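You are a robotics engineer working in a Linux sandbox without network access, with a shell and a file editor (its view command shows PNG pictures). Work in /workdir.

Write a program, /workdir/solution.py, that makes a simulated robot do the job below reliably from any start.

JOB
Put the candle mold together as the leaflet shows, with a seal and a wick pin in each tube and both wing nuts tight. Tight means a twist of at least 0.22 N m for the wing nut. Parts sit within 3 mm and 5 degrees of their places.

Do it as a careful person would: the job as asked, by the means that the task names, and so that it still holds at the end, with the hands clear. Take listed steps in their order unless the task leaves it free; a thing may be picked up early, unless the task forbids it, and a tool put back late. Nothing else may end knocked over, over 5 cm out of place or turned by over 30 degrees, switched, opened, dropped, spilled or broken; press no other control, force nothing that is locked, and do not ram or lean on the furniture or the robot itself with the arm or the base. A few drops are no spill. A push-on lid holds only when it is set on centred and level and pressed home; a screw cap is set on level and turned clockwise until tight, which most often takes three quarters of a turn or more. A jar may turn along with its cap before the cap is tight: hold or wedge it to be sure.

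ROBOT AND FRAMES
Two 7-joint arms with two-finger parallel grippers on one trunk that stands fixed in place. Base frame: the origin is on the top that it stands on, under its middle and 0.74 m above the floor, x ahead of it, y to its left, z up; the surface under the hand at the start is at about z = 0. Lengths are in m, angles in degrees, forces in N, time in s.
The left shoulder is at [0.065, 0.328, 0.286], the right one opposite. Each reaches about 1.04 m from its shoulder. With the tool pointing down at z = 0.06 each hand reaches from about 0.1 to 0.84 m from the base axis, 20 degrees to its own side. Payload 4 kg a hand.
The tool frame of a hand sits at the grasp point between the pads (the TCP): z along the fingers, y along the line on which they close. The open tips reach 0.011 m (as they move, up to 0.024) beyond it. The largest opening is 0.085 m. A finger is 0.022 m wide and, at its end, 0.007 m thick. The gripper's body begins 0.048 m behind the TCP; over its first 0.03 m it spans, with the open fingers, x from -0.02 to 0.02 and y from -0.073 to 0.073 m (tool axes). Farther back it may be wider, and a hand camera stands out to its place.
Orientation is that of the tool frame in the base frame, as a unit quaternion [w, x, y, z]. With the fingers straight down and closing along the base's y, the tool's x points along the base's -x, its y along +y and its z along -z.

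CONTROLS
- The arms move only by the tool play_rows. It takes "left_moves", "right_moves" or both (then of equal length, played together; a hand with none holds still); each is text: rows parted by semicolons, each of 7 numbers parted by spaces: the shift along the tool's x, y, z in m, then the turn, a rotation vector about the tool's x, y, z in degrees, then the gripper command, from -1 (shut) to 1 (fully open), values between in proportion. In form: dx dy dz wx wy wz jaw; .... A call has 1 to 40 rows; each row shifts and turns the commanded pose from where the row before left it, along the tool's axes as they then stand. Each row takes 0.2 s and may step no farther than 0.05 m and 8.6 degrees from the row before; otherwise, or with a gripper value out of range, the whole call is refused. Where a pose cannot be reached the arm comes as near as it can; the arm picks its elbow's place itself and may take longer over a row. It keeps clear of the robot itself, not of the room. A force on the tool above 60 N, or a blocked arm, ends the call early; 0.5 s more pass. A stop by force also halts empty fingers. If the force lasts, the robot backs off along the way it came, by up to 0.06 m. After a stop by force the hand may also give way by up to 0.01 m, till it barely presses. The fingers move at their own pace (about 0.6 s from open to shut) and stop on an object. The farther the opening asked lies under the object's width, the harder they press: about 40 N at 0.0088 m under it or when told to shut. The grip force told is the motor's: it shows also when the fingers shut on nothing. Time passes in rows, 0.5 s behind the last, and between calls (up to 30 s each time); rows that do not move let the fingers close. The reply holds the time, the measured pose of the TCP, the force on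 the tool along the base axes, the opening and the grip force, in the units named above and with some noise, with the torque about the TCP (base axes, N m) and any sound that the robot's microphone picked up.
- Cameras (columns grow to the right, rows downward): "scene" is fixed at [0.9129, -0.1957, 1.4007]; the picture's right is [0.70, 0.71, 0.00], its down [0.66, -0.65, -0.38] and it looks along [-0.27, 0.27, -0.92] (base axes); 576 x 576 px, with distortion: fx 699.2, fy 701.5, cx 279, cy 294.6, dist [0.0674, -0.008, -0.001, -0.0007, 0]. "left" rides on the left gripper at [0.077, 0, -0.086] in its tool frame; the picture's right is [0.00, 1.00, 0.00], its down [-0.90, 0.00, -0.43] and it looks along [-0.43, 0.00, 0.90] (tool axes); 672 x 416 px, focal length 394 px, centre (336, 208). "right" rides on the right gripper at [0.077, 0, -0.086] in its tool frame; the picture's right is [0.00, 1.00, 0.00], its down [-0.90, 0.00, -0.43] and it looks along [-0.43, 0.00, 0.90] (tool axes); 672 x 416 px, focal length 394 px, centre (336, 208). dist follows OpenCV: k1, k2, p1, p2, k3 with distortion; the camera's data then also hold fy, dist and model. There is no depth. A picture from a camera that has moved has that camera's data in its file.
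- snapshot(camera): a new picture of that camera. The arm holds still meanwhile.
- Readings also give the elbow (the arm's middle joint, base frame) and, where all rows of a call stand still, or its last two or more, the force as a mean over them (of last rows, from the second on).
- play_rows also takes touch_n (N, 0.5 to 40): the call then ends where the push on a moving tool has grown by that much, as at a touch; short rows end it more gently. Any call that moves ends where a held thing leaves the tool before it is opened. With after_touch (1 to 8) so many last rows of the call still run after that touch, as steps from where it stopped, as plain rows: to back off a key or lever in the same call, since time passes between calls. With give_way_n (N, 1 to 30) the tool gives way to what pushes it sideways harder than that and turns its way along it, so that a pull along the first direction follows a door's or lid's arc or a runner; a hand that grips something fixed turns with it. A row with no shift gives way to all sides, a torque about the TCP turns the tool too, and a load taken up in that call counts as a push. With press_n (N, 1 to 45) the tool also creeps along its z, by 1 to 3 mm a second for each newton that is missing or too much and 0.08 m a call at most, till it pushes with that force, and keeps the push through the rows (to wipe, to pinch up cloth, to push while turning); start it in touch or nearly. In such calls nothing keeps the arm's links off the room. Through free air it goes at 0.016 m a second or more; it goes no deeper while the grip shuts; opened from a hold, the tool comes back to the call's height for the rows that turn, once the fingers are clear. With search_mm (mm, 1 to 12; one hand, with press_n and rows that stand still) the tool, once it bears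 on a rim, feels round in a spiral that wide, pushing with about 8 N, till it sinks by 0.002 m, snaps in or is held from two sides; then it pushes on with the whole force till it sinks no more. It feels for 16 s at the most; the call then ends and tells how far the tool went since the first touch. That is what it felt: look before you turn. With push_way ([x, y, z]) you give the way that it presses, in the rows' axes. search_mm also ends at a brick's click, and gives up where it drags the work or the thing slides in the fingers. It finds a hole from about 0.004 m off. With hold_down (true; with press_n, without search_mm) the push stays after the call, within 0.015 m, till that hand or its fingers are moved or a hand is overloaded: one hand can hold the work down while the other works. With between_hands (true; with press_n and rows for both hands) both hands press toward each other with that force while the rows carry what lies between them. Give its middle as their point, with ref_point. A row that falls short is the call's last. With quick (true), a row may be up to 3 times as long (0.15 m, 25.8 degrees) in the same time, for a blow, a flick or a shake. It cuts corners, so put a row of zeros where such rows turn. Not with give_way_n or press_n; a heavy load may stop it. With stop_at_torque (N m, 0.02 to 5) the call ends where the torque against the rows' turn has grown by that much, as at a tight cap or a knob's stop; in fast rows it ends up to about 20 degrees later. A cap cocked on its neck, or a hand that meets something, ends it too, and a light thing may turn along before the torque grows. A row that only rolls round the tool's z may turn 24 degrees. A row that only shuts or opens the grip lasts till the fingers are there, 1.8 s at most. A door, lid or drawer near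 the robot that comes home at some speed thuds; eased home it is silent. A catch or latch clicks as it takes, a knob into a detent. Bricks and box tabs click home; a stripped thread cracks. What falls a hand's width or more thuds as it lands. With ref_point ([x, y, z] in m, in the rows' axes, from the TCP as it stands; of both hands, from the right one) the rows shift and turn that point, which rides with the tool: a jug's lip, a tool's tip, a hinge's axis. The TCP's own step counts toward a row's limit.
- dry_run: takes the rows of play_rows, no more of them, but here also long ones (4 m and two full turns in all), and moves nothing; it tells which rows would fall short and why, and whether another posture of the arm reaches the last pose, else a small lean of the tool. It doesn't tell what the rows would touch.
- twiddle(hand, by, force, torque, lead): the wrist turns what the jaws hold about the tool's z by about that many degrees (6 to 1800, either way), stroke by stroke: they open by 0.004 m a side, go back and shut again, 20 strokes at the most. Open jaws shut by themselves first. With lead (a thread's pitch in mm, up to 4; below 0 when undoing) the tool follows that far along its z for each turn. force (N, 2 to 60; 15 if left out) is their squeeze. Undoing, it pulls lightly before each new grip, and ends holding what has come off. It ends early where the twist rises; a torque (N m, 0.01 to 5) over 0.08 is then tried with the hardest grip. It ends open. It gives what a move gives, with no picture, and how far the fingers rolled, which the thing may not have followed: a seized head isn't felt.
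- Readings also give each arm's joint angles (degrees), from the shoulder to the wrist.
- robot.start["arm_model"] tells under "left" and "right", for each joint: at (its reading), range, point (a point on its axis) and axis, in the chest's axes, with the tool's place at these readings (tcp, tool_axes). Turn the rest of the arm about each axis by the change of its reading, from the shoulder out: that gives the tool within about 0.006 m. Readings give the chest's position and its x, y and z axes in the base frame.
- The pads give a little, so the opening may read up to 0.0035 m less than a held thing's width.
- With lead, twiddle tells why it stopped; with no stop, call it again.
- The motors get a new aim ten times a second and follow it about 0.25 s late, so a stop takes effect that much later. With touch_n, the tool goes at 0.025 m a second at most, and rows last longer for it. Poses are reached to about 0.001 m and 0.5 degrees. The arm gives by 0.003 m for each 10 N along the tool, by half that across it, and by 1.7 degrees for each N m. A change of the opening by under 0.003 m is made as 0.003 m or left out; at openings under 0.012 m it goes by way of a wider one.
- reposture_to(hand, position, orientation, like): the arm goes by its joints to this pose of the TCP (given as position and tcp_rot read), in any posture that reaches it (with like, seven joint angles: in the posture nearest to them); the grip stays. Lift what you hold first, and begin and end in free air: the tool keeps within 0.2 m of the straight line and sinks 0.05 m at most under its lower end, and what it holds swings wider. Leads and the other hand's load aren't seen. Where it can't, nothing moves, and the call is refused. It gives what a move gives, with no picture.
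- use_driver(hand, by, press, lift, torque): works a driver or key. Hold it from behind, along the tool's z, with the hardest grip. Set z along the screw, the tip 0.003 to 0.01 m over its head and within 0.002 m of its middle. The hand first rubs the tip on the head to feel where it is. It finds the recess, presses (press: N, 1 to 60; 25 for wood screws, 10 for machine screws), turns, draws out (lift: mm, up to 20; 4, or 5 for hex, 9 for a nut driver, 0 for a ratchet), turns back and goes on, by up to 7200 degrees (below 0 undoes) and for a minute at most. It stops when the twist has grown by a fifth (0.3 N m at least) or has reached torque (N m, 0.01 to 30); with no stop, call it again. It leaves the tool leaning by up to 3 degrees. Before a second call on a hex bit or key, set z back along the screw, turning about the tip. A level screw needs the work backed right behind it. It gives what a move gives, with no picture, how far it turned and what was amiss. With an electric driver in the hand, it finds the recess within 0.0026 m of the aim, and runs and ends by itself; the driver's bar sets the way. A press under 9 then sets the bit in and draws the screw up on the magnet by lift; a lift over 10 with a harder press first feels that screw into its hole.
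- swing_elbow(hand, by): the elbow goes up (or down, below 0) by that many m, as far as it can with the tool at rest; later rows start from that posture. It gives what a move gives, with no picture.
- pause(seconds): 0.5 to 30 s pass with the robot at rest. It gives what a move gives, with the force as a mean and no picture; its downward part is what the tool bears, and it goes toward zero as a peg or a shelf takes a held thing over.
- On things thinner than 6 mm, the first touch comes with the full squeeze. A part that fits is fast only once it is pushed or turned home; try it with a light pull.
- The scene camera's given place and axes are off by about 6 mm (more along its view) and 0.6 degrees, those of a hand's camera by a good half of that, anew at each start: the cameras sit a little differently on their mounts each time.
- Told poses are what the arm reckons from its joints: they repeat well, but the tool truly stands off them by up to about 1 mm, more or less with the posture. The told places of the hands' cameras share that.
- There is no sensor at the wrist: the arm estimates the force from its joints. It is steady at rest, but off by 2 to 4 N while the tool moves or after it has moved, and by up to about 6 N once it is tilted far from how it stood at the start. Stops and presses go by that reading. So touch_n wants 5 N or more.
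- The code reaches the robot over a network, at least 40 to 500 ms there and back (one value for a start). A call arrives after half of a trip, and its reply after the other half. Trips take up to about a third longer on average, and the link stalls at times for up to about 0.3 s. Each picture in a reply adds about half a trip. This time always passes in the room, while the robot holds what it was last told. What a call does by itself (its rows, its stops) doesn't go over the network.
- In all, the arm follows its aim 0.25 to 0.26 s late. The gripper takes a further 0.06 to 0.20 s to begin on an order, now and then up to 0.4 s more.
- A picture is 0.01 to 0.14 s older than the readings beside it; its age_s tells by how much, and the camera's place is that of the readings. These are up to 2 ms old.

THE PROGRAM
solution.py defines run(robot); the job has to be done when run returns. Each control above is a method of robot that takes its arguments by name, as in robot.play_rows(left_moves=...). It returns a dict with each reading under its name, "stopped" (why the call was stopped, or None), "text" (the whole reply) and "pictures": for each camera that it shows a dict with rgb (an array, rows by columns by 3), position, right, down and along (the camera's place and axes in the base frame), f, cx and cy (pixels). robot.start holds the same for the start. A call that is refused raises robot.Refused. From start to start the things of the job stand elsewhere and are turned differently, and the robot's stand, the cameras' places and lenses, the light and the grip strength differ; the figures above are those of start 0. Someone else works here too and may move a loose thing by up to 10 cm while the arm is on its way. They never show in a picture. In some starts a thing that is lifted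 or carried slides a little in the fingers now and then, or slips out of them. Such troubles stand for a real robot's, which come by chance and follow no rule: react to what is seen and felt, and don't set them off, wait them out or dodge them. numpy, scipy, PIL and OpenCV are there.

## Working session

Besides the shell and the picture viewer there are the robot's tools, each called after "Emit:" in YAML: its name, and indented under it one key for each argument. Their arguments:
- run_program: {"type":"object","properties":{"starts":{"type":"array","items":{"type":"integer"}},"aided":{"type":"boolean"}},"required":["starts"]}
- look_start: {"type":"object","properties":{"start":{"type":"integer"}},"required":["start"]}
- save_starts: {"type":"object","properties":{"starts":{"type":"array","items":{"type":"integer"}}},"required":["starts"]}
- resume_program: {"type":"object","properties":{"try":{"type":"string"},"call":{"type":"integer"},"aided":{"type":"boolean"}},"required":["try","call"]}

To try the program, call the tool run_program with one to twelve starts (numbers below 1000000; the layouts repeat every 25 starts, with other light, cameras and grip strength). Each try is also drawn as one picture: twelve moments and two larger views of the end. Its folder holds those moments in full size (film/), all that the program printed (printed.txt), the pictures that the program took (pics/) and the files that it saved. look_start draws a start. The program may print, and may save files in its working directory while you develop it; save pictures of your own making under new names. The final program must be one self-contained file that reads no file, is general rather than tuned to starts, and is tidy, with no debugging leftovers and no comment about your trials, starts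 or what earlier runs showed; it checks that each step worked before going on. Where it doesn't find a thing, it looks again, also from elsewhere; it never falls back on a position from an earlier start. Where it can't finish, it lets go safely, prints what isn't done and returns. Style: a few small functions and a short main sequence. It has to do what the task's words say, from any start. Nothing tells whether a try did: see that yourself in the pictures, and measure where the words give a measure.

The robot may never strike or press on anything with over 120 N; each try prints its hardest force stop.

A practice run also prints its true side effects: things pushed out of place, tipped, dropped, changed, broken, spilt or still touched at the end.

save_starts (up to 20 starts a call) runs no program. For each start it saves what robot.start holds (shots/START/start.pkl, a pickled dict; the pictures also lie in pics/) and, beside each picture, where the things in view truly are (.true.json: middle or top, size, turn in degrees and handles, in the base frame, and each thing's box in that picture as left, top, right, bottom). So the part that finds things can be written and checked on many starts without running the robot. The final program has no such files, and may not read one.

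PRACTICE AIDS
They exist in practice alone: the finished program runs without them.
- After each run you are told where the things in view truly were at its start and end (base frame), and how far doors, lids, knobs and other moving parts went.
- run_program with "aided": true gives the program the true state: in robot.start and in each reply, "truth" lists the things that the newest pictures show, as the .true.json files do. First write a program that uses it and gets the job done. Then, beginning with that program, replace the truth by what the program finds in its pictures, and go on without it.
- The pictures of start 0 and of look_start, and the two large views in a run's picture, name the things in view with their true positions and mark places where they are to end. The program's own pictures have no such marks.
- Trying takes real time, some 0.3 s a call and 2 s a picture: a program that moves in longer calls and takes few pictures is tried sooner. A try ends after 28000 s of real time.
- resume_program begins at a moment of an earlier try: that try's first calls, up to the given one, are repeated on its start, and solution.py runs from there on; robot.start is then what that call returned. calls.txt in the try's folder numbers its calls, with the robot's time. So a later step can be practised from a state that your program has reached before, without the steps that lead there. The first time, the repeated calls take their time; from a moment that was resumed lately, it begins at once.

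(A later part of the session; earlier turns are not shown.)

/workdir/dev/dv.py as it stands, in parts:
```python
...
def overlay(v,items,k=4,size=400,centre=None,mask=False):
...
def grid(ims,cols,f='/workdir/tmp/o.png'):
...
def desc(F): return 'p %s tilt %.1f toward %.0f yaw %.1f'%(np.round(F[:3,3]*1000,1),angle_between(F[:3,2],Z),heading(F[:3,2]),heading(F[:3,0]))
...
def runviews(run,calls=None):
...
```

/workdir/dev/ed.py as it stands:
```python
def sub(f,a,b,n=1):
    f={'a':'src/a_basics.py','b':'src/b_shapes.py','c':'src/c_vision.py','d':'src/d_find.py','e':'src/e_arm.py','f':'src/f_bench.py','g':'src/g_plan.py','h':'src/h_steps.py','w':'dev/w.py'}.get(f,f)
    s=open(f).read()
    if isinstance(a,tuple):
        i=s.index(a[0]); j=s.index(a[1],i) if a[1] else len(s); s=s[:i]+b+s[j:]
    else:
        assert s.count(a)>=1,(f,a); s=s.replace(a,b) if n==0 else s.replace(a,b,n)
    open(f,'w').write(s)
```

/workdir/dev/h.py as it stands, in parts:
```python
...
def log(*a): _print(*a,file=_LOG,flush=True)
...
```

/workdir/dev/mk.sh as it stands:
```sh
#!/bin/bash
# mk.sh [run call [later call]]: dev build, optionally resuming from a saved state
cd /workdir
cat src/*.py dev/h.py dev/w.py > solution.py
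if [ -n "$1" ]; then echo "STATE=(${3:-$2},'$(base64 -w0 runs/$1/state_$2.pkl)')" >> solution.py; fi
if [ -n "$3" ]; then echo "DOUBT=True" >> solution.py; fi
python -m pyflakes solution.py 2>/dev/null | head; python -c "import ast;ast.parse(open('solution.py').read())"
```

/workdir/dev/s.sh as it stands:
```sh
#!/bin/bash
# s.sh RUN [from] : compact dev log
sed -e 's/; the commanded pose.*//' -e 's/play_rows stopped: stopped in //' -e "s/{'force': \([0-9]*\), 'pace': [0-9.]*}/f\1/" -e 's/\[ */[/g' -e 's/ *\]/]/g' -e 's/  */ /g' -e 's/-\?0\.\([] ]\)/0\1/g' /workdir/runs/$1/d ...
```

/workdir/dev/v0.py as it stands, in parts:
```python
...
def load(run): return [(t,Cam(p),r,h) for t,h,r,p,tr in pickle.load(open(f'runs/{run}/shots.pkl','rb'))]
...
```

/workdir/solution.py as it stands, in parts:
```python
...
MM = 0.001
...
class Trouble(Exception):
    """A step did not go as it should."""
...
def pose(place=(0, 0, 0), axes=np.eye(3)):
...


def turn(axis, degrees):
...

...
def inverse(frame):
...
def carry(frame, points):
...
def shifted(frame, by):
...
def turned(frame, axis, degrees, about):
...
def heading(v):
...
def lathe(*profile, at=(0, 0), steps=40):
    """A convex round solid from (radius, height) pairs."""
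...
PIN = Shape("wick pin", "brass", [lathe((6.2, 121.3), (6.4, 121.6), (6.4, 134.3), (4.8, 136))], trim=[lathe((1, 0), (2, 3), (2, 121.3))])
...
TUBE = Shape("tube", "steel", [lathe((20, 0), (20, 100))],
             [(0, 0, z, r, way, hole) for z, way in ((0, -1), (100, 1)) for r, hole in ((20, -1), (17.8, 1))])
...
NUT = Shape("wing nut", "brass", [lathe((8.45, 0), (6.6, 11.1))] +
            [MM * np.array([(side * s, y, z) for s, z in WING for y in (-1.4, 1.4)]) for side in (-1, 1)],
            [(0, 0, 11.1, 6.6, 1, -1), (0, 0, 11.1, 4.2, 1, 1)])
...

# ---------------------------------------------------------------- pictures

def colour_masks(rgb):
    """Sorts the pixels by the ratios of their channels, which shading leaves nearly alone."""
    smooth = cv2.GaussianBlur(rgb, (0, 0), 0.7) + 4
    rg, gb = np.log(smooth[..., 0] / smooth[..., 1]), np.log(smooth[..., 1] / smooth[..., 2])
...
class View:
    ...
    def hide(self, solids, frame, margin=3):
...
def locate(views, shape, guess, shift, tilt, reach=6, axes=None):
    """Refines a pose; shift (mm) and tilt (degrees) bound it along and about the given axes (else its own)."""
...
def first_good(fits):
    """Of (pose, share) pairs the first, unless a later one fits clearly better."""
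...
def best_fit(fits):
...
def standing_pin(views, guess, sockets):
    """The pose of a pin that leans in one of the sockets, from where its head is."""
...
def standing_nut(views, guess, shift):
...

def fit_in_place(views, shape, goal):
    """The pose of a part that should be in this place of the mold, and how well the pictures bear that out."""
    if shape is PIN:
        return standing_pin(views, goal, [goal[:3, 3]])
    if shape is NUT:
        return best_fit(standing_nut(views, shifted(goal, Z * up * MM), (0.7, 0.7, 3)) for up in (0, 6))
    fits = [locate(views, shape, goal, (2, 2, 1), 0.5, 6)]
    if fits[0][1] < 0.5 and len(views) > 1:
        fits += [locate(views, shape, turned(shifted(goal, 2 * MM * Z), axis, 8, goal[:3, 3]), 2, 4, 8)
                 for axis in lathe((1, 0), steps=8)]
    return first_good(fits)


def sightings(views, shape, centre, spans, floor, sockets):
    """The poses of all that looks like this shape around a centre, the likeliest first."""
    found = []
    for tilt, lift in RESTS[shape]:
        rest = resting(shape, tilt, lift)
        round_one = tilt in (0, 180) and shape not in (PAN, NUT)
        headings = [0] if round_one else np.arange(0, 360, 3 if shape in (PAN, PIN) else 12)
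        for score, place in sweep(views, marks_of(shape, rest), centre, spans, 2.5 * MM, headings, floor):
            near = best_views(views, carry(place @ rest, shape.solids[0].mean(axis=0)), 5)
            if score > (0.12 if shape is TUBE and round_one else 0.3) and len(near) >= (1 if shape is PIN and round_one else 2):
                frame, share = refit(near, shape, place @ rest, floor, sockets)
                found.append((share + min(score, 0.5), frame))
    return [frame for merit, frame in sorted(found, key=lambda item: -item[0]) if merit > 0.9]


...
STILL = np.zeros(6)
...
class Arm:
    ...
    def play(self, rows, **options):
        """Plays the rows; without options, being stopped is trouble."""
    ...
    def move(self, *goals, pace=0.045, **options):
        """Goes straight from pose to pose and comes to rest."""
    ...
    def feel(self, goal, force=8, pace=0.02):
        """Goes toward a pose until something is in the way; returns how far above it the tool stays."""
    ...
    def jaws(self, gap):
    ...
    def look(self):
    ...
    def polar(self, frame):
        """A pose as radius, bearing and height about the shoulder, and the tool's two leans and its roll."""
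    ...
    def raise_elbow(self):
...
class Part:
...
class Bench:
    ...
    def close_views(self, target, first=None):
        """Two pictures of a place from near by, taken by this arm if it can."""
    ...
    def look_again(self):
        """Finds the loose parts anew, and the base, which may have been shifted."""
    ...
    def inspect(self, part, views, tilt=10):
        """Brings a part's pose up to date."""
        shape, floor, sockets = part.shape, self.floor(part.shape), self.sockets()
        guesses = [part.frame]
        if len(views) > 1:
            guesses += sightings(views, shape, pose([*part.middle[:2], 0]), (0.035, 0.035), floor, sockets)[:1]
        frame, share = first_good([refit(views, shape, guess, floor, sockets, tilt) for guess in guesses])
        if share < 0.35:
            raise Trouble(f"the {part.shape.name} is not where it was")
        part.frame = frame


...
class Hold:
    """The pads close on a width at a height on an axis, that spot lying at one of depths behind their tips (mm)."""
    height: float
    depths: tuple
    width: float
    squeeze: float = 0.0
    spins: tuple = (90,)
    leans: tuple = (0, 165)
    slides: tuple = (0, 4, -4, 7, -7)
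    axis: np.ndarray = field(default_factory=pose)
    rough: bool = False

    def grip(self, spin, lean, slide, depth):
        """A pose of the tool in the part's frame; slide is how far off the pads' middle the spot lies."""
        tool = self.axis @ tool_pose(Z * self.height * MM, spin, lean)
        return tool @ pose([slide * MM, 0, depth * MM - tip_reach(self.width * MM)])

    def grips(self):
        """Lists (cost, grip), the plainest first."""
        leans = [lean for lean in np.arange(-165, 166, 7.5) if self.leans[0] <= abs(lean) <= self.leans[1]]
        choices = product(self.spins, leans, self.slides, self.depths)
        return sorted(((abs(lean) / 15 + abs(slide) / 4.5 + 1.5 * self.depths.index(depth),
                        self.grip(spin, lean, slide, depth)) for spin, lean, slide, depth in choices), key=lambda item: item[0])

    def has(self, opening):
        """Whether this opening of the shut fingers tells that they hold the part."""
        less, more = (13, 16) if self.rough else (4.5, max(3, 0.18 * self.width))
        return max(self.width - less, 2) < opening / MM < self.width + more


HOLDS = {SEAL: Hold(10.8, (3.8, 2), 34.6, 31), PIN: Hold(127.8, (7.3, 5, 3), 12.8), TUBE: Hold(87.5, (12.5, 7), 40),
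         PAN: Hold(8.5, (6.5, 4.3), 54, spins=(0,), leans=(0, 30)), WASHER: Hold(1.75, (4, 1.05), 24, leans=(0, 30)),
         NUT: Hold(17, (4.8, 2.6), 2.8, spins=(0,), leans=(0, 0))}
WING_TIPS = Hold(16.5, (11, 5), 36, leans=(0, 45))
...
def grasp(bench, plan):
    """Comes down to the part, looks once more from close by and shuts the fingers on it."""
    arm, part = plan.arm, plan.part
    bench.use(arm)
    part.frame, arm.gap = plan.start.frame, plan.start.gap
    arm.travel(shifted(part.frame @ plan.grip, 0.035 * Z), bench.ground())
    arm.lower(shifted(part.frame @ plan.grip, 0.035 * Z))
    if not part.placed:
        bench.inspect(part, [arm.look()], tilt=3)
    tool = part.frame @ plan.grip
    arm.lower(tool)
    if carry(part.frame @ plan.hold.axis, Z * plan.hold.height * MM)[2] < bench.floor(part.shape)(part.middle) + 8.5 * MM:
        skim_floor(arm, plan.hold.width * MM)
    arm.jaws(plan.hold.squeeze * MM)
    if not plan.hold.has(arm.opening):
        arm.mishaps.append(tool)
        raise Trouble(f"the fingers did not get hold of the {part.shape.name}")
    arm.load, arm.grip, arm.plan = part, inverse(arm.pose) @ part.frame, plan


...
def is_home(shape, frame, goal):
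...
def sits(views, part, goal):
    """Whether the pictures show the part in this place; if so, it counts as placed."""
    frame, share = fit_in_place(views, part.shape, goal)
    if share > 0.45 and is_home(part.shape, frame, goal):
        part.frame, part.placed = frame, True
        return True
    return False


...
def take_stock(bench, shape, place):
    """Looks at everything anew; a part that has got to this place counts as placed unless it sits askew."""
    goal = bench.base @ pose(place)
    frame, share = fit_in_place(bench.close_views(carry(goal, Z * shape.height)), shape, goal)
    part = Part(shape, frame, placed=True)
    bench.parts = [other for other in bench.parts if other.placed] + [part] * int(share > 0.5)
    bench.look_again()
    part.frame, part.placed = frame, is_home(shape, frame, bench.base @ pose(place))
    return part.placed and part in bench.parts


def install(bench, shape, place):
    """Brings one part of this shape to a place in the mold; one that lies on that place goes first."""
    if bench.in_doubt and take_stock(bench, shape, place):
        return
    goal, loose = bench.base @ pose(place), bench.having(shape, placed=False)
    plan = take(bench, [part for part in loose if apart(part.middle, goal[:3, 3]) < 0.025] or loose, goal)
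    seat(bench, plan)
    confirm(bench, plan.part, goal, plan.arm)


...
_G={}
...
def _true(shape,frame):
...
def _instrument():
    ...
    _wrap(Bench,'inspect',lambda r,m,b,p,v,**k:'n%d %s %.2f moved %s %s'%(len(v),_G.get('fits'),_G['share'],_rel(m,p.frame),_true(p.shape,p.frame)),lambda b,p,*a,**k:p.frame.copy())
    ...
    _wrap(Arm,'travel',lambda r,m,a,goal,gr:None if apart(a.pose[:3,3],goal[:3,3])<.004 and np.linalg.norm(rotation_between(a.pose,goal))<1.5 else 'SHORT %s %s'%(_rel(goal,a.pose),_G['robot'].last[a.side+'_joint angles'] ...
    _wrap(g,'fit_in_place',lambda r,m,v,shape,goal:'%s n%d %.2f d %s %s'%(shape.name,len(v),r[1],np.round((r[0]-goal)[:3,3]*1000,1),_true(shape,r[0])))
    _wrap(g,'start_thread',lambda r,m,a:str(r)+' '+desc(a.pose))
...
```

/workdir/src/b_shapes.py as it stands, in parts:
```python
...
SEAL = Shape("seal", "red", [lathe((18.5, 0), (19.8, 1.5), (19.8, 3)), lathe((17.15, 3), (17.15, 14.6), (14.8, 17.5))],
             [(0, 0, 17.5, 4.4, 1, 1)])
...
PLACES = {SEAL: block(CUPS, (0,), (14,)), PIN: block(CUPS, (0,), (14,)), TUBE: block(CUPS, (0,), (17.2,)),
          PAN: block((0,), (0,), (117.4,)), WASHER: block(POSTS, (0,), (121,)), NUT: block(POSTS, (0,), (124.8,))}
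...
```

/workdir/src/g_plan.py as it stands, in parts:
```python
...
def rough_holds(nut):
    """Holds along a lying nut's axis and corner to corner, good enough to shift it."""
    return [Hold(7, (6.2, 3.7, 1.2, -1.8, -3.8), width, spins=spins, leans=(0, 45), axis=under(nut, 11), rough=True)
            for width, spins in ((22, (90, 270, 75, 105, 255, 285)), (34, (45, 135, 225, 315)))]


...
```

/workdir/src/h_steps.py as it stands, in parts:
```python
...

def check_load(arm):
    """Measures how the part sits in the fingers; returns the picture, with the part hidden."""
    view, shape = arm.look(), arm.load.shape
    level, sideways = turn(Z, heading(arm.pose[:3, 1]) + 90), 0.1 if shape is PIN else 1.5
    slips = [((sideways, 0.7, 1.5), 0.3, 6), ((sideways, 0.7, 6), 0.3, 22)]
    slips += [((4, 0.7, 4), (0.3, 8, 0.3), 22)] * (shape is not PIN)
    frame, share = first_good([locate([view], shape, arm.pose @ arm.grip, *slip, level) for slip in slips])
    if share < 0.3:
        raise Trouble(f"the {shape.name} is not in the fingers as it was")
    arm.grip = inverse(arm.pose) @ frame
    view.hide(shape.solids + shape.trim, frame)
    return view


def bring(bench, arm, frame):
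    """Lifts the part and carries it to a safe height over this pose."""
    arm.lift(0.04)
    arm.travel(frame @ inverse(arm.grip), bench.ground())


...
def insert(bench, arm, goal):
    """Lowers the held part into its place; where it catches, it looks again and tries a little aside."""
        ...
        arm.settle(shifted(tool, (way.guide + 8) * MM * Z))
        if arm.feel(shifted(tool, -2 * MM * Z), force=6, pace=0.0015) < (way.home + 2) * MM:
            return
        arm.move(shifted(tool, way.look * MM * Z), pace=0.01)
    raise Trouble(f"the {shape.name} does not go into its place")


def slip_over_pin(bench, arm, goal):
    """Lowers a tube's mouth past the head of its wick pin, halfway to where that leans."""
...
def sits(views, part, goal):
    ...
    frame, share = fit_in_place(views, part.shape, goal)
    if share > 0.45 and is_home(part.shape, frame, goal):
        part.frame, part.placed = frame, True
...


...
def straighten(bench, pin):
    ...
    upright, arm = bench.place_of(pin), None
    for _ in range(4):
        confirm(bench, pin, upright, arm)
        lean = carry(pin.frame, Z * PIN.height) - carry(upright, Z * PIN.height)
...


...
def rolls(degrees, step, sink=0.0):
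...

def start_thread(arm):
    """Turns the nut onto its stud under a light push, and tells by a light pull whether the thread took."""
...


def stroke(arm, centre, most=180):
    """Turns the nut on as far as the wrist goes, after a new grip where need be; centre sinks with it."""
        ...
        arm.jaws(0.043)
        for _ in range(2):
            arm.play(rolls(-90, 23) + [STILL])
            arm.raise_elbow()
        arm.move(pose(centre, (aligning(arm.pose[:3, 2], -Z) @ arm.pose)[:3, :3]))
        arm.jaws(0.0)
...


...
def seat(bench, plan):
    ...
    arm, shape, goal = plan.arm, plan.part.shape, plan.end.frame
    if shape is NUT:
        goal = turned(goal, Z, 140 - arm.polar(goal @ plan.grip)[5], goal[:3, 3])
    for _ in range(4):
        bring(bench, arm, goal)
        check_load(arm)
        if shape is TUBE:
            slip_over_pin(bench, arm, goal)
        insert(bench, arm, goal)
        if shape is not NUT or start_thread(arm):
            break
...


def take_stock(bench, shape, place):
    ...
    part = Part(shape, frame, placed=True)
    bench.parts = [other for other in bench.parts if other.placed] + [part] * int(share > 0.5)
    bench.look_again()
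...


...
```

```bash
cd /workdir && PYTHONPATH=dev python - <<'E'
from ed import sub
sub('h',('def check_load(arm):','def bring('),'''def check_load(arm):
    """Measures how the part sits in the fingers; returns the picture, with the part hidden.

    Of a pin or a nut so little shows that only a slide downward can be told, and a nut may not stand out at all.
    """
    view, shape = arm.look(), arm.load.shape
    level, sideways = turn(Z, heading(arm.pose[:3, 1]) + 90), {PIN: 0.1, NUT: 0.6}.get(shape, 1.5)
    slips = [((sideways, 0.7, 1.5), 0.3, 6), ((sideways, 0.7, 6), 0.3, 22)]
    slips += [((4, 0.7, 4), (0.3, 8, 0.3), 22)] * (shape not in (PIN, NUT))
    frame, share = first_good([locate([view], shape, arm.pose @ arm.grip, *slip, level) for slip in slips])
    if share > SEEN:
        arm.grip = inverse(arm.pose) @ frame
    elif shape is not NUT or not arm.plan.hold.has(arm.opening):
        raise Trouble(f"the {shape.name} is not in the fingers as it was")
    view.hide(shape.solids + shape.trim, arm.pose @ arm.grip)
    return view


''')
sub('h','''        if arm.feel(shifted(tool, -2 * MM * Z), force=6, pace=0.0015) < (way.home + 2) * MM:
            return
''','''        sunk = arm.feel(shifted(tool, -2 * MM * Z), force=6, pace=0.0015) < (way.home + 2) * MM
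        if sunk and (shape is not NUT or start_thread(arm)):
            return
''')
sub('h','share > 0.45 and is_home','share > SEEN and is_home')
sub('h','int(share > 0.5)','int(share > SEEN)')
sub('f','if share < 0.35:','if share < SEEN:')
sub('c','''# ---------------------------------------------------------------- pictures
''','''# ---------------------------------------------------------------- pictures

SEEN = 0.32  # a thing counts as seen when this share of its outline lies on edges

''')
sub('h',('def start_thread(arm):','def stroke('),'''def roll_back(arm, quarters):
    for _ in range(quarters):
        arm.play(rolls(-90, 23) + [STILL])
        arm.raise_elbow()


def start_thread(arm):
    """Turns the nut onto its stud under a light push, and tells by a light pull whether the thread took."""
    start = arm.pose
    arm.play(rolls(270, 15) + [STILL], press_n=4)
    turned_on = pose([*start[:2, 3], arm.pose[2, 3]], arm.pose[:3, :3])
    rise = arm.feel(shifted(turned_on, 0.012 * Z), force=10, pace=0.001) + 0.012
    if arm.stopped and rise < 4 * MM:
        arm.move(turned_on)
        return True
    roll_back(arm, round((arm.polar(start)[5] - arm.polar(arm.pose)[5]) / 90))
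    return False


''')
sub('h','''        for _ in range(2):
            arm.play(rolls(-90, 23) + [STILL])
            arm.raise_elbow()
        arm.move(pose(centre''','''        roll_back(arm, 2)
        arm.move(pose(centre''')
sub('h',('    for _ in range(4):\n        bring(bench, arm, goal)','    if shape is NUT:\n        run_down'),'''    bring(bench, arm, goal)
    check_load(arm)
    if shape is TUBE:
        slip_over_pin(bench, arm, goal)
    insert(bench, arm, goal)
''')
sub('g','TUBE: Hold(87.5, (12.5, 7), 40)','TUBE: Hold(87.5, (12.5, 7), 40, 34)')
sub('g','NUT: Hold(17, (4.8, 2.6), 2.8,','NUT: Hold(17, (4.8, 2.6), 3.5,')
E
grep -n "def seat" -A16 src/h_steps.py; dev/mk.sh 032_start67 332; echo "UNTIL=14; LIMIT=1" >> solution.py
```

```text
311:def seat(bench, plan):
312-    """Takes the held part to its place and leaves it there."""
313-    arm, shape, goal = plan.arm, plan.part.shape, plan.end.frame
314-    if shape is NUT:
315-        goal = turned(goal, Z, 140 - arm.polar(goal @ plan.grip)[5], goal[:3, 3])
316-    bring(bench, arm, goal)
317-    check_load(arm)
318-    if shape is TUBE:
319-        slip_over_pin(bench, arm, goal)
320-    insert(bench, arm, goal)
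321-    if shape is NUT:
322-        run_down(arm)
323-    let_go(arm, plan.end.gap)
324-
325-
326-def take_stock(bench, shape, place):
327-    """Looks at everything anew; a part that has got to this place counts as placed unless it sits askew."""
```

Emit:
resume_program:
  try: "032_start67"
  call: 332
  aided: true

```text
start 67: the program ran to its end; ended at 733 s after 52 calls; force stops 0; side effects: none; picture: runs/033_start67/film.png
truly, at the start (base frame, m): mold tube middle [0.116, -0.173, 0.05], turned -48.0 degrees; rubber seal middle [0.397, -0.114, 0.018], turned 43.0 degrees; wick pin middle [0.347, -0.058, 0.077], turned 43.0 degrees; mold tube middle [0.258, -0.061, 0.059], turned 179.0 degrees; rubber seal middle [0.3, -0.223, 0.018], turned 16.0 degrees; wick pin middle [0.289, -0.115, 0.077], turned 43.0 degrees; mold tube middle [0.791, 0.44, 0.05], turned -103.0 degrees; rubber seal middle [0.745, 0.241, 0.018], turned 99.0 degrees; wick pin middle [0.66, 0.236, 0.077], turned 43.0 degrees; mold tube middle [0.583, 0.484, 0.02], turned 41.0 degrees; rubber seal middle [0.689, 0.432, 0.018], turned 90.0 degrees; wick pin middle [0.717, 0.291, 0.077], turned 43.0 degrees; pouring pan middle [0.544, 0.044, 0.025], turned 43.0 degrees; fiber washer middle [0.264, -0.184, 0.021], turned 43.0 degrees; fiber washer middle [0.789, 0.309, 0.021], turned 43.0 degrees; wing nut middle [0.342, -0.134, 0.015], turned 79.0 degrees
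truly, at the end (base frame, m): mold tube middle [0.117, -0.175, 0.05], turned -53.0 degrees; rubber seal middle [0.487, 0.147, 0.032], turned 23.0 degrees; wick pin middle [0.441, 0.109, 0.091], turned 58.0 degrees; mold tube middle [0.402, 0.068, 0.076], turned -112.0 degrees; rubber seal middle [0.402, 0.068, 0.032], turned 90.0 degrees; wick pin middle [0.399, 0.07, 0.091], turned 72.0 degrees; mold tube middle [0.791, 0.44, 0.05], turned -103.0 degrees; rubber seal middle [0.529, 0.187, 0.032], turned 37.0 degrees; wick pin middle [0.486, 0.151, 0.091], turned 28.0 degrees; mold tube middle [0.583, 0.484, 0.02], turned 41.0 degrees; rubber seal middle [0.445, 0.108, 0.032], turned 101.0 degrees; wick pin middle [0.532, 0.19, 0.091], turned 29.0 degrees; pouring pan middle [0.544, 0.044, 0.025], turned 43.0 degrees; fiber washer middle [0.264, -0.184, 0.021], turned 43.0 degrees; fiber washer middle [0.79, 0.309, 0.021], turned 43.0 degrees; wing nut middle [0.342, -0.134, 0.015], turned 79.0 degrees
Trying again: the left arm was stopped: stopped in row 4 (left hand): the held thing left the tool; the commanded pose is now the measured one.
CRASH                                                                              ~~~~^^^^^^^^^^^^^^^^^^^^
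  File "solution.py", line 1650, in persist
    back_off(bench)
    ~~~~~~~~^^^^^^^
  File "solution.py", line 1789, in limited
    if _G['troubles']>LIMIT: raise RuntimeError('too many troubles')
                             ^^^^^^^^^^^^^^^^^^^^^^^^^^^^^^^^^^^^^^^
RuntimeError: too many troubles
```

```bash
cd /workdir; dev/s.sh 033_start67 | grep "^ \?#" | cut -c1-170
```

```text
#332 643s ===== 14 install tube
#332 643s choose s-4/d12.5 tube direct l e5.7 (3.7/16 2.9/16) a0 lean 0>0 roll 20>28 at [0.116 -0.174 0.05]
#336 654s inspect n2 [0.82, 0.81] 0.81 moved d [0 0.3 0] r [0 0 -1.9] err [-0.2 -0.3 0] tilt 0.0/0
#339 661s inspect n1 [0.62] 0.63 moved d [0 -0.1 0] r [0 0 0] err [-0.2 -0.4 0] tilt 0.0/0
#341 665s grasp width 38.9 tool err d [0.3 0 0.1] r [-0.1 -0.4 0]
 #342 row 4 (left hand): the held thing left the tool
#342 666s install TROUBLE the left arm was stopped: stopped in row 4 (left hand): the held thing left the tool
#348 672s back_off 
#352 679s fit_in_place tube n2 0.35 d [-1.9 -1.9 -0.1] err [45.5 43.5 -0.1] tilt 9.1/0
#380 716s recognise 14 views: seal 0 wick pin 0 tube 2 pan 1 washer 2 wing nut 2
#380 716s look_again 0.77 d [0.4 -0.3 0] r [0 0 0]
#380 716s choose s-4/d12.5 tube direct l e4.5 (2.6/16 2.9/16) a0 lean 9>0 roll 57>28 at [0.447 0.112 0.076]
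#384 733s inspect TROUBLE the tube is not where it was
#384 733s install TROUBLE the tube is not where it was
#384 733s END cpu 17
#384 733s ===== end
```

```bash
cd /workdir && PYTHONPATH=dev python - <<'E'
from ed import sub
sub('d',('def fit_in_place(','def sightings('),'''def fit_in_place(views, shape, goal):
    """The pose of the part that the pictures show in this place of the mold; None if they show none."""
    if shape is PIN:
        fits = [standing_pin(views, goal, [goal[:3, 3]])]
    elif shape is NUT:
        fits = [best_fit(standing_nut(views, shifted(goal, Z * up * MM), (0.7, 0.7, 3)) for up in (0, 6))]
    else:
        fits = [locate(views, shape, goal, (2, 2, 1), 0.5, 6)]
        if fits[0][1] < 0.5 and len(views) > 1:
            fits += [locate(views, shape, turned(shifted(goal, 2 * MM * Z), axis, 8, goal[:3, 3]), 2, 4, 8)
                     for axis in lathe((1, 0), steps=8)]
    frame, share = first_good(fits)
    return frame if share > (SEEN if shape in (PIN, NUT) else 0.47) else None


''')
sub('h','''    frame, share = fit_in_place(views, part.shape, goal)
    if share > SEEN and is_home(part.shape, frame, goal):''','''    frame = fit_in_place(views, part.shape, goal)
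    if frame is not None and is_home(part.shape, frame, goal):''')
sub('h',('    frame, share = fit_in_place(bench.close_views','def install('),'''    frame = fit_in_place(bench.close_views(carry(goal, Z * shape.height)), shape, goal)
    there = [] if frame is None else [Part(shape, frame, placed=True)]
    bench.parts = [part for part in bench.parts if part.placed] + there
    bench.look_again()
    for part in there:
        part.frame, part.placed = frame, is_home(shape, frame, bench.base @ pose(place))
    return any(part.placed for part in there)


''')
sub('g','''    """The pads close on a width at a height on an axis, that spot lying at one of depths behind their tips (mm)."""''','''    """The pads close on a width, less squeeze, at a height on an axis that lies at one of depths behind their tips (mm)."""''')
sub('g','    squeeze: float = 0.0','    squeeze: float = 6')
sub('g','34.6, 31)','34.6, 3.6)')
sub('g','(12.5, 7), 40, 34)','(12.5, 7), 40)')
sub('g','(6.5, 4.3), 54, spins','(6.5, 4.3), 54, 10, spins')
sub('g','-1.8, -3.8), width, spins=spins','-1.8, -3.8), width, 15, spins=spins')
sub('h','arm.jaws(plan.hold.squeeze * MM)','arm.jaws(max(plan.hold.width - plan.hold.squeeze, 0) * MM)')
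sub('w',"""'%s n%d %.2f d %s %s'%(shape.name,len(v),r[1],np.round((r[0]-goal)[:3,3]*1000,1),_true(shape,r[0])))""","""'%s n%d %.2f '%(shape.name,len(v),max(_G['fits']))+('NONE' if r is None else 'd %s %s'%(np.round((r-goal)[:3,3]*1000,1),_true(shape,r))))""")
E
dev/mk.sh 032_start72 476; echo "UNTIL=25; LIMIT=3" >> solution.py
```

```text
(no output)
```

Emit:
resume_program:
  try: "032_start72"
  call: 476
  aided: true

```text
start 72: the program ran to its end; ended at 1617 s after 364 calls; force stops 0; side effects: none; picture: runs/034_start72/film.png
truly, at the start (base frame, m): mold tube middle [0.313, -0.039, 0.059], turned -74.0 degrees; rubber seal middle [0.418, -0.155, 0.018], turned -120.0 degrees; wick pin middle [0.358, -0.079, 0.077], turned 48.0 degrees; mold tube middle [0.242, -0.103, 0.059], turned -4.0 degrees; rubber seal middle [0.345, -0.179, 0.018], turned 168.0 degrees; wick pin middle [0.305, -0.141, 0.077], turned 48.0 degrees; mold tube middle [0.691, 0.051, 0.05], turned -170.0 degrees; rubber seal middle [0.567, 0.374, 0.018], turned -103.0 degrees; wick pin middle [0.645, 0.241, 0.077], turned 48.0 degrees; mold tube middle [0.789, 0.234, 0.059], turned -140.0 degrees; rubber seal middle [0.702, 0.477, 0.009], turned -92.0 degrees; wick pin middle [0.697, 0.3, 0.077], turned 48.0 degrees; pouring pan middle [0.545, 0.04, 0.025], turned 48.0 degrees; fiber washer middle [0.286, -0.211, 0.021], turned 48.0 degrees; fiber washer middle [0.767, 0.324, 0.021], turned 48.0 degrees; wing nut middle [0.17, -0.16, 0.014], turned -4.0 degrees
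truly, at the end (base frame, m): mold tube middle [0.442, 0.094, 0.076], turned -168.0 degrees; wick pin middle [0.399, 0.049, 0.091], turned 64.0 degrees; mold tube middle [0.403, 0.051, 0.076], turned -22.0 degrees; wick pin middle [0.48, 0.141, 0.091], turned 74.0 degrees; mold tube middle [0.481, 0.137, 0.076], turned -134.0 degrees; wick pin middle [0.446, 0.093, 0.091], turned 33.0 degrees; mold tube middle [0.519, 0.181, 0.076], turned -109.0 degrees; wick pin middle [0.515, 0.182, 0.091], turned 34.0 degrees; pouring pan middle [0.462, 0.116, 0.134], turned 48.0 degrees; fiber washer middle [0.369, 0.013, 0.132], turned 2.0 degrees; fiber washer middle [0.553, 0.219, 0.132], turned 90.0 degrees; wing nut middle [0.553, 0.219, 0.145], turned 37.0 degrees; wing nut middle [0.368, 0.014, 0.145], turned 5.0 degrees
Trying again: the left arm was stopped: stopped in row 1 (left hand): the held thing left the tool; the commanded pose is now the measured one.
Not finished: UNTIL.
```

```bash
cd /workdir; dev/s.sh 034_start72 | grep "^ \?#" | grep -v stroke | cut -c1-170
```

```text
#476 870s ===== 24 install wing nut
#476 870s choose s-7/d1.3 wing nut DOWN97 l e2.1 (3.1/16 2.5/16) a128 lean 30>31 roll 43>76 at [0.866 0.317 0.007]
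#480 880s inspect n2 [0.76, 0.61] 0.71 moved d [-0.8 0.3 2.6] r [1.2 -0.5 0.4] err [695. 477.1 -4.7] tilt 99.1/132
#480 880s choose s-4/d1.3 wing nut DOWN97 l e2.8 (3.1/16 2.6/16) a129 lean 30>32 roll 42>-78 at [0.865 0.317 0.009]
#484 892s inspect n1 [0.94] 0.91 moved d [-0.5 0 -2.6] r [-1.2 0.5 4.2] err [694.4 477.2 -7.1] tilt 98.0/132
#487 898s feel f6 above 8.6 xy [0.6 -0.5] F [1.3 0.5 1.8] touch
#489 900s grasp width 36.1 tool err d [0 -0.3 2.5] r [0.5 -0.1 -0.4]
#498 922s feel f6 above 0.3 xy [0.6 0.1] F [-0.5 1. 1.6] 
#500 924s set_down 
#505 932s inspect n2 [0.88, 0.89] 0.89 moved d [-0.1 -1.7 0] r [0 0.3 -7.8] err [390.5 183.5 2.5] tilt 98.0/132
#505 932s choose s6/d1.3 wing nut DOWN30 l e3.3 (3.2/16 2.5/16) a83 lean 15>53 roll -76>80 at [0.56 0.024 0.017]
#509 944s inspect n1 [0.72] 0.73 moved d [0.7 0.6 0] r [0.3 -2. -1.2] err [390.9 184.3 2.6] tilt 98.0/132
#512 950s feel f6 above 4.2 xy [0.1 -0.1] F [-0.4 -0.1 1.4] touch
#514 952s grasp width 36.1 tool err d [0.1 0.2 -1.4] r [-0.1 -0.5 0.1]
#523 974s feel f6 above 0.3 xy [0 -0.7] F [0.2 -0.2 0] 
#525 976s set_down 
#532 986s inspect n2 [0.9, 0.89] 0.67 moved d [-4.2 -4.1 0] r [0 0 -4.2] err [352.3 143.2 6.6] tilt 0.0/132
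#532 986s choose s0/d4.8 wing nut direct l e7.1 (3.7/16 3.4/16) a0 lean 0>0 roll -25>-86 at [0.522 -0.017 0.021]
#535 994s inspect n1 [0.74] 0.44 moved d [-0.3 0.2 0] r [0 0 -0.1] err [352. 143.4 6.6] tilt 0.0/132
#537 998s grasp width 3.9 tool err d [-0.1 0.3 0.1] r [0.1 -0.1 -0.3]
#541 1006s check_load [0.46, 0.46] w 3.9 grip d [0.2 -0.1 -0.5] r [0 0.1 0] err [196.6 173.5 177.9] tilt 0.0/132
#543 1007s check_load [0.45, 0.42] w 3.9 grip d [0.1 -0.1 -0.2] r [0 0 0] err [197. 173.4 171.3] tilt 0.1/132
#543 1007s offset_of_mold [0.5 -0.3 0] 0.95
#545 1010s feel f6 above 10.3 xy [-0.4 0.4] F [-0.7 1.7 0.6] touch
#547 1020s feel f10 above -12.0 xy [0.8 0.5] F [0.4 4.2 0.5] touch
#548 1021s start_thread True p [368.3 13.1 178.] tilt 179.8>47 yaw -175.8
#631 1201s fit_in_place wing nut n1 0.73 d [0.7 -0.2 1.7] err [197.9 173. 133.1] tilt 0.0/132
#631 1201s ===== 25 install wing nut
#631 1201s choose s0/d-1.8 wing nut DOWN132R l e1.8 (3.3/16 2.9/16) a132 lean 0>0 roll -91>-18 at [0.17 -0.161 0.015]
#635 1209s inspect n2 [0.92, 0.9] 0.90 moved d [-0.3 0.5 0.6] r [0.2 1. 1.2] err [-0.5 -0.2 1.3] tilt 131.8/132
#635 1209s choose s-0/d-1.8 wing nut DOWN131R l e1.8 (3.4/16 2.8/16) a132 lean 0>0 roll 73>-33 at [0.169 -0.16 0.015]
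#639 1223s inspect n1 [0.95] 0.95 moved d [-0.2 -0.1 0.1] r [0.9 0.2 0.4] err [-0.6 -0.2 1.3] tilt 132.6/132
#642 1228s feel f6 above 4.0 xy [0 -0.1] F [-0.9 1.4 1.9] touch
#644 1231s grasp width 18.4 tool err d [-0.3 -0.8 -1.8] r [-0.1 0.1 0.5]
#649 1246s feel f6 above 1.9 xy [0.3 0.1] F [1.3 -0.5 2.5] 
#651 1249s set_down 
#655 1254s inspect n2 [0.83, 0.83] 0.81 moved d [1.5 -1.2 -5.9] r [-12.8 1.9 -9.6] err [-0.2 -0.1 2.6] tilt 101.3/98
#655 1254s choose s7/d1.3 wing nut DOWN29 l e3.0 (3.0/16 2.5/16) a86 lean 15>56 roll -110>76 at [0.561 0.024 0.019]
#660 1268s inspect n1 [0.75] 0.74 moved d [0.2 -0.3 -1.8] r [-3.5 -0.3 -4.2] err [-0.3 -0.3 1.4] tilt 98.0/98
#663 1274s feel f6 above 5.8 xy [0.1 0] F [-0.3 0.8 2.3] touch
 #665 row 1 (left hand): the held thing left the tool
#665 1277s grasp TROUBLE the left arm was stopped: stopped in row 1 (left hand): the held thing left the tool
#665 1277s install TROUBLE the left arm was stopped: stopped in row 1 (left hand): the held thing left the tool
#671 1282s back_off 
#676 1291s fit_in_place wing nut n2 0.11 NONE
#705 1330s recognise 14 views: seal 0 wick pin 0 tube 0 pan 0 washer 0 wing nut 1
#705 1330s look_again 0.87 d [0.3 -0.4 0] r [0 0 0.1]
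#705 1330s choose s6/d1.3 wing nut DOWN30 l e3.1 (3.0/16 2.6/16) a83 lean 15>53 roll -114>72 at [0.56 0.024 0.016]
#709 1340s inspect n2 [0.8, 0.79] 0.79 moved d [-0.1 0.4 0.3] r [0.2 0.3 -1.5] err [0 -0.3 0.5] tilt 98.0/98
#709 1340s choose s7/d1.3 wing nut DOWN30 l e3.1 (3.0/16 2.6/16) a83 lean 15>53 roll -114>72 at [0.56 0.025 0.017]
#713 1350s inspect n1 [0.76] 0.74 moved d [0.8 0.6 0] r [0.1 0.6 1.5] err [0.9 0.2 0.5] tilt 98.0/98
#716 1356s feel f6 above 5.3 xy [0.4 -0.2] F [1.1 1. 1.8] touch
#718 1358s grasp width 36.3 tool err d [0.1 0.2 -1.3] r [0 0.2 -0.4]
#725 1377s feel f6 above 0.3 xy [0.2 -0.6] F [1.5 -0.7 0.8] 
#727 1380s set_down 
#735 1390s inspect n2 [0.21, 0.89] 0.69 moved d [-5.9 -3.4 0] r [0 0 -177.8] err [-0.9 -0.2 0.6] tilt 0.0/0
#735 1390s choose s0/d4.8 wing nut direct l e7.3 (3.8/16 3.5/16) a0 lean 0>0 roll -6>61 at [0.521 -0.016 0.021]
#738 1399s inspect n1 [0.73] 0.41 moved d [0.1 0.2 0] r [0 0 -0.2] err [-0.8 0.1 0.6] tilt 0.0/0
#740 1402s grasp width 3.9 tool err d [0 0.5 -0.1] r [-0.3 0 0.3]
#744 1411s check_load [0.66, 0.65] w 3.9 grip d [0.2 -0.2 -0.6] r [0 0.1 0] err [0.1 -0.9 1.7] tilt 0.3/1
#746 1412s check_load [0.6, 0.61] w 3.9 grip d [0.1 0 -0.1] r [0 0.1 0] err [-0.3 -0.7 1.4] tilt 0.3/1
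#746 1412s offset_of_mold [0.5 -0.3 0] 0.74
#750 1417s feel f6 above 10.5 xy [-0.4 0.5] F [-0.1 -0.8 1.1] touch
#752 1427s feel f10 above -11.9 xy [0.5 1.4] F [-0.7 3.3 0.8] touch
#753 1428s start_thread True p [553.1 218.6 178.] tilt 179.5>64 yaw -142.8
#839 1612s fit_in_place wing nut n1 0.80 d [0.7 0.5 1.8] err [0 -0.6 2.2] tilt 0.0/0
#840 1617s END cpu 22
#840 1617s ===== end
```

```bash
cd /workdir; python - <<'E'
import pickle,numpy as np
for run,c,nm in [('034_start72',665,'wing nut'),('026_start33',679,'wing nut')]:
  print(run,nm); p0=None
  with open(f'runs/{run}/log.pkl','rb') as f:
    while True:
        try: n,name,args,r=pickle.load(f)
        except Exception: break
        if c-2<=n<=c+2 and isinstance(r,dict) and 'left_position' in r:
            tr=r.get('truth') or []; tr=tr['things'] if isinstance(tr,dict) else tr
            P=np.array(r['left_position']); t=min([t for t in tr if t['name']==nm],key=lambda t:np.linalg.norm(P-t['centre']),default=None)
            print('  ',n,r.get('time_s'),P,r['left_gripper_width'],r['left_grasp_force'],t and (t['centre'],t['tilt']),r['stopped'])
E
```

```text
034_start72 wing nut
   663 1273.7 [0.5591 0.0198 0.034 ] 0.052 0.0 ([0.561, 0.024, 0.016], 98) stopped in row 9 (left hand): the force on the tool changed by as much as was asked; the commanded pose now lies on the row's line, as far along as the tool got
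   664 1274.9 [0.559  0.0197 0.034 ] 0.052 0.2 ([0.561, 0.024, 0.016], 98) None
   665 1276.8 [0.5588 0.018  0.037 ] 0.0308 0.2 ([0.56, 0.025, 0.016], 101) stopped in row 1 (left hand): the held thing left the tool; the commanded pose is now the measured one
   666 1277.6 [0.5587 0.0181 0.037 ] 0.0308 0.1 ([0.56, 0.025, 0.016], 101) None
   667 1278.7 [0.5587 0.0181 0.0368] 0.0407 0.1 ([0.56, 0.025, 0.016], 98) None
026_start33 wing nut
   677 1444.4 [0.6231 0.3225 0.0326] 0.0527 1.5 ([0.154, -0.027, 0.015], 114) None
   678 1445.6 [0.6212 0.3224 0.0335] 0.0525 1.0 ([0.154, -0.027, 0.015], 114) None
   679 1447.6 [0.6222 0.3219 0.0354] 0.004 32.3 ([0.154, -0.027, 0.015], 114) stopped in row 1 (left hand): the held thing left the tool; the commanded pose is now the measured one
   680 1448.5 [0.6224 0.3218 0.0354] 0.004 31.9 ([0.154, -0.027, 0.015], 114) None
   681 1449.7 [0.6225 0.322  0.0359] 0.0141 0.2 ([0.154, -0.027, 0.015], 114) None
```

```bash
cd /workdir && PYTHONPATH=dev python - <<'E'
from ed import sub
sub('d','''        fits = [locate(views, shape, goal, (2, 2, 1), 0.5, 6)]
''','''        fits = [first_good([locate(views, shape, shifted(goal, Z * up * MM), (2, 2, 1), 0.5, 6) for up in (0, 2.5)])]
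''')
E
cat > tmp/q.py <<'E'
import sys; sys.path.insert(0,'dev')
from dv import *
st,V=runviews('032_start66',[155,157,159]); B=st['base']; ims=[]; goal=B@pose(PLACES[SEAL][2])
for ns in ((155,),(157,159)):
    vs=[V[n] for n in ns]; F=fit_in_place(vs,SEAL,goal); print(F is not None and desc(inverse(goal)@F),[locate(vs,SEAL,shifted(goal,Z*up*MM),(2,2,1),.5,6)[1] for up in (0,2.5)])
    for v in vs: ims.append(overlay(v,[(SEAL,goal if F is None else F)],k=3,size=400))
grid(ims,3)
E
python tmp/q.py
```

```text
False [np.float64(0.10831357730973151), np.float64(0.09790555118246282)]
False [np.float64(0.10588235294117647), np.float64(0.10133494781276395)]
```

View /workdir/tmp/o.png

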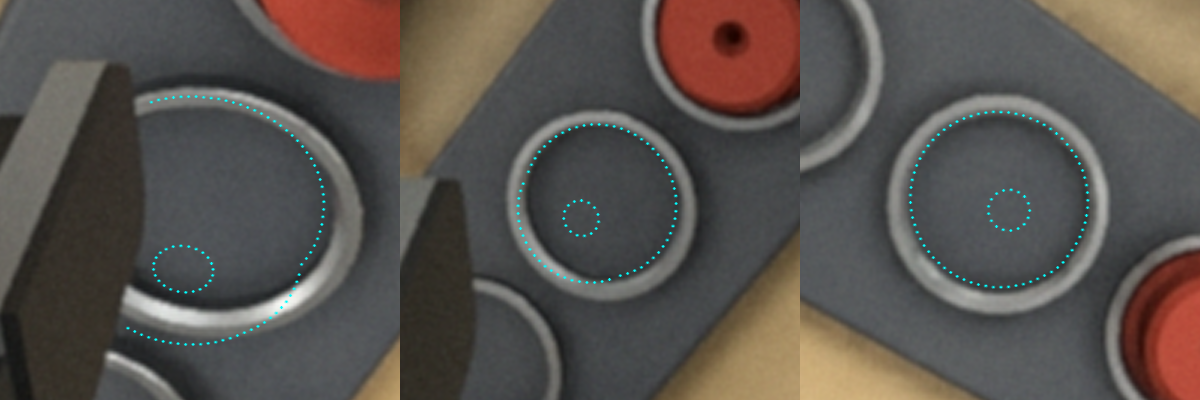

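```bash
cd /workdir && sed -i 's/PLACES\[SEAL\]\[2\]/PLACES[SEAL][1]/' tmp/q.py && python tmp/q.py
```

```text
False [np.float64(0.38702861643620995), np.float64(0.4729630120687567)]
p [ 0.2 -0.7  1.6] tilt 0.1 toward 76 yaw 0.0 [np.float64(0.5635388719748302), np.float64(0.5860646420610165)]
```

View /workdir/tmp/o.png

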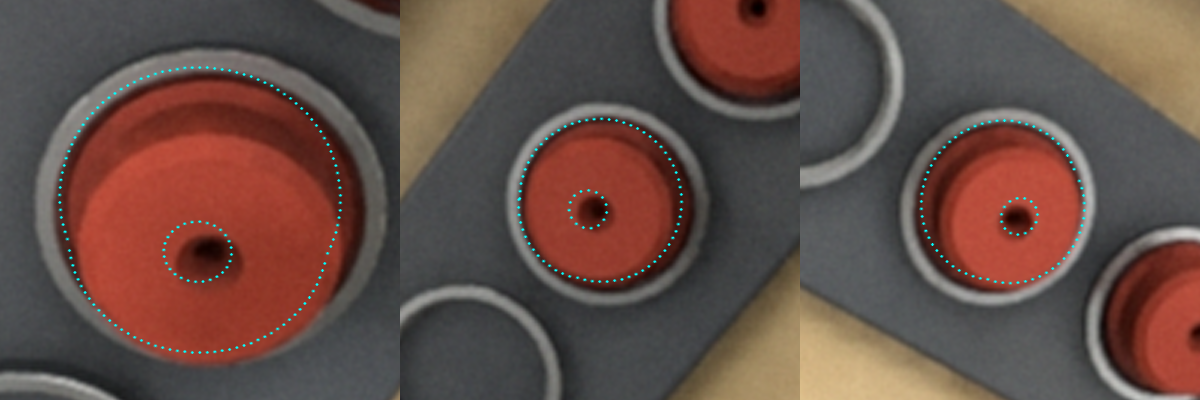

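```bash
cd /workdir && cp -r src bak/src_6 && dev/mk.sh
```

```text
(no output)
```

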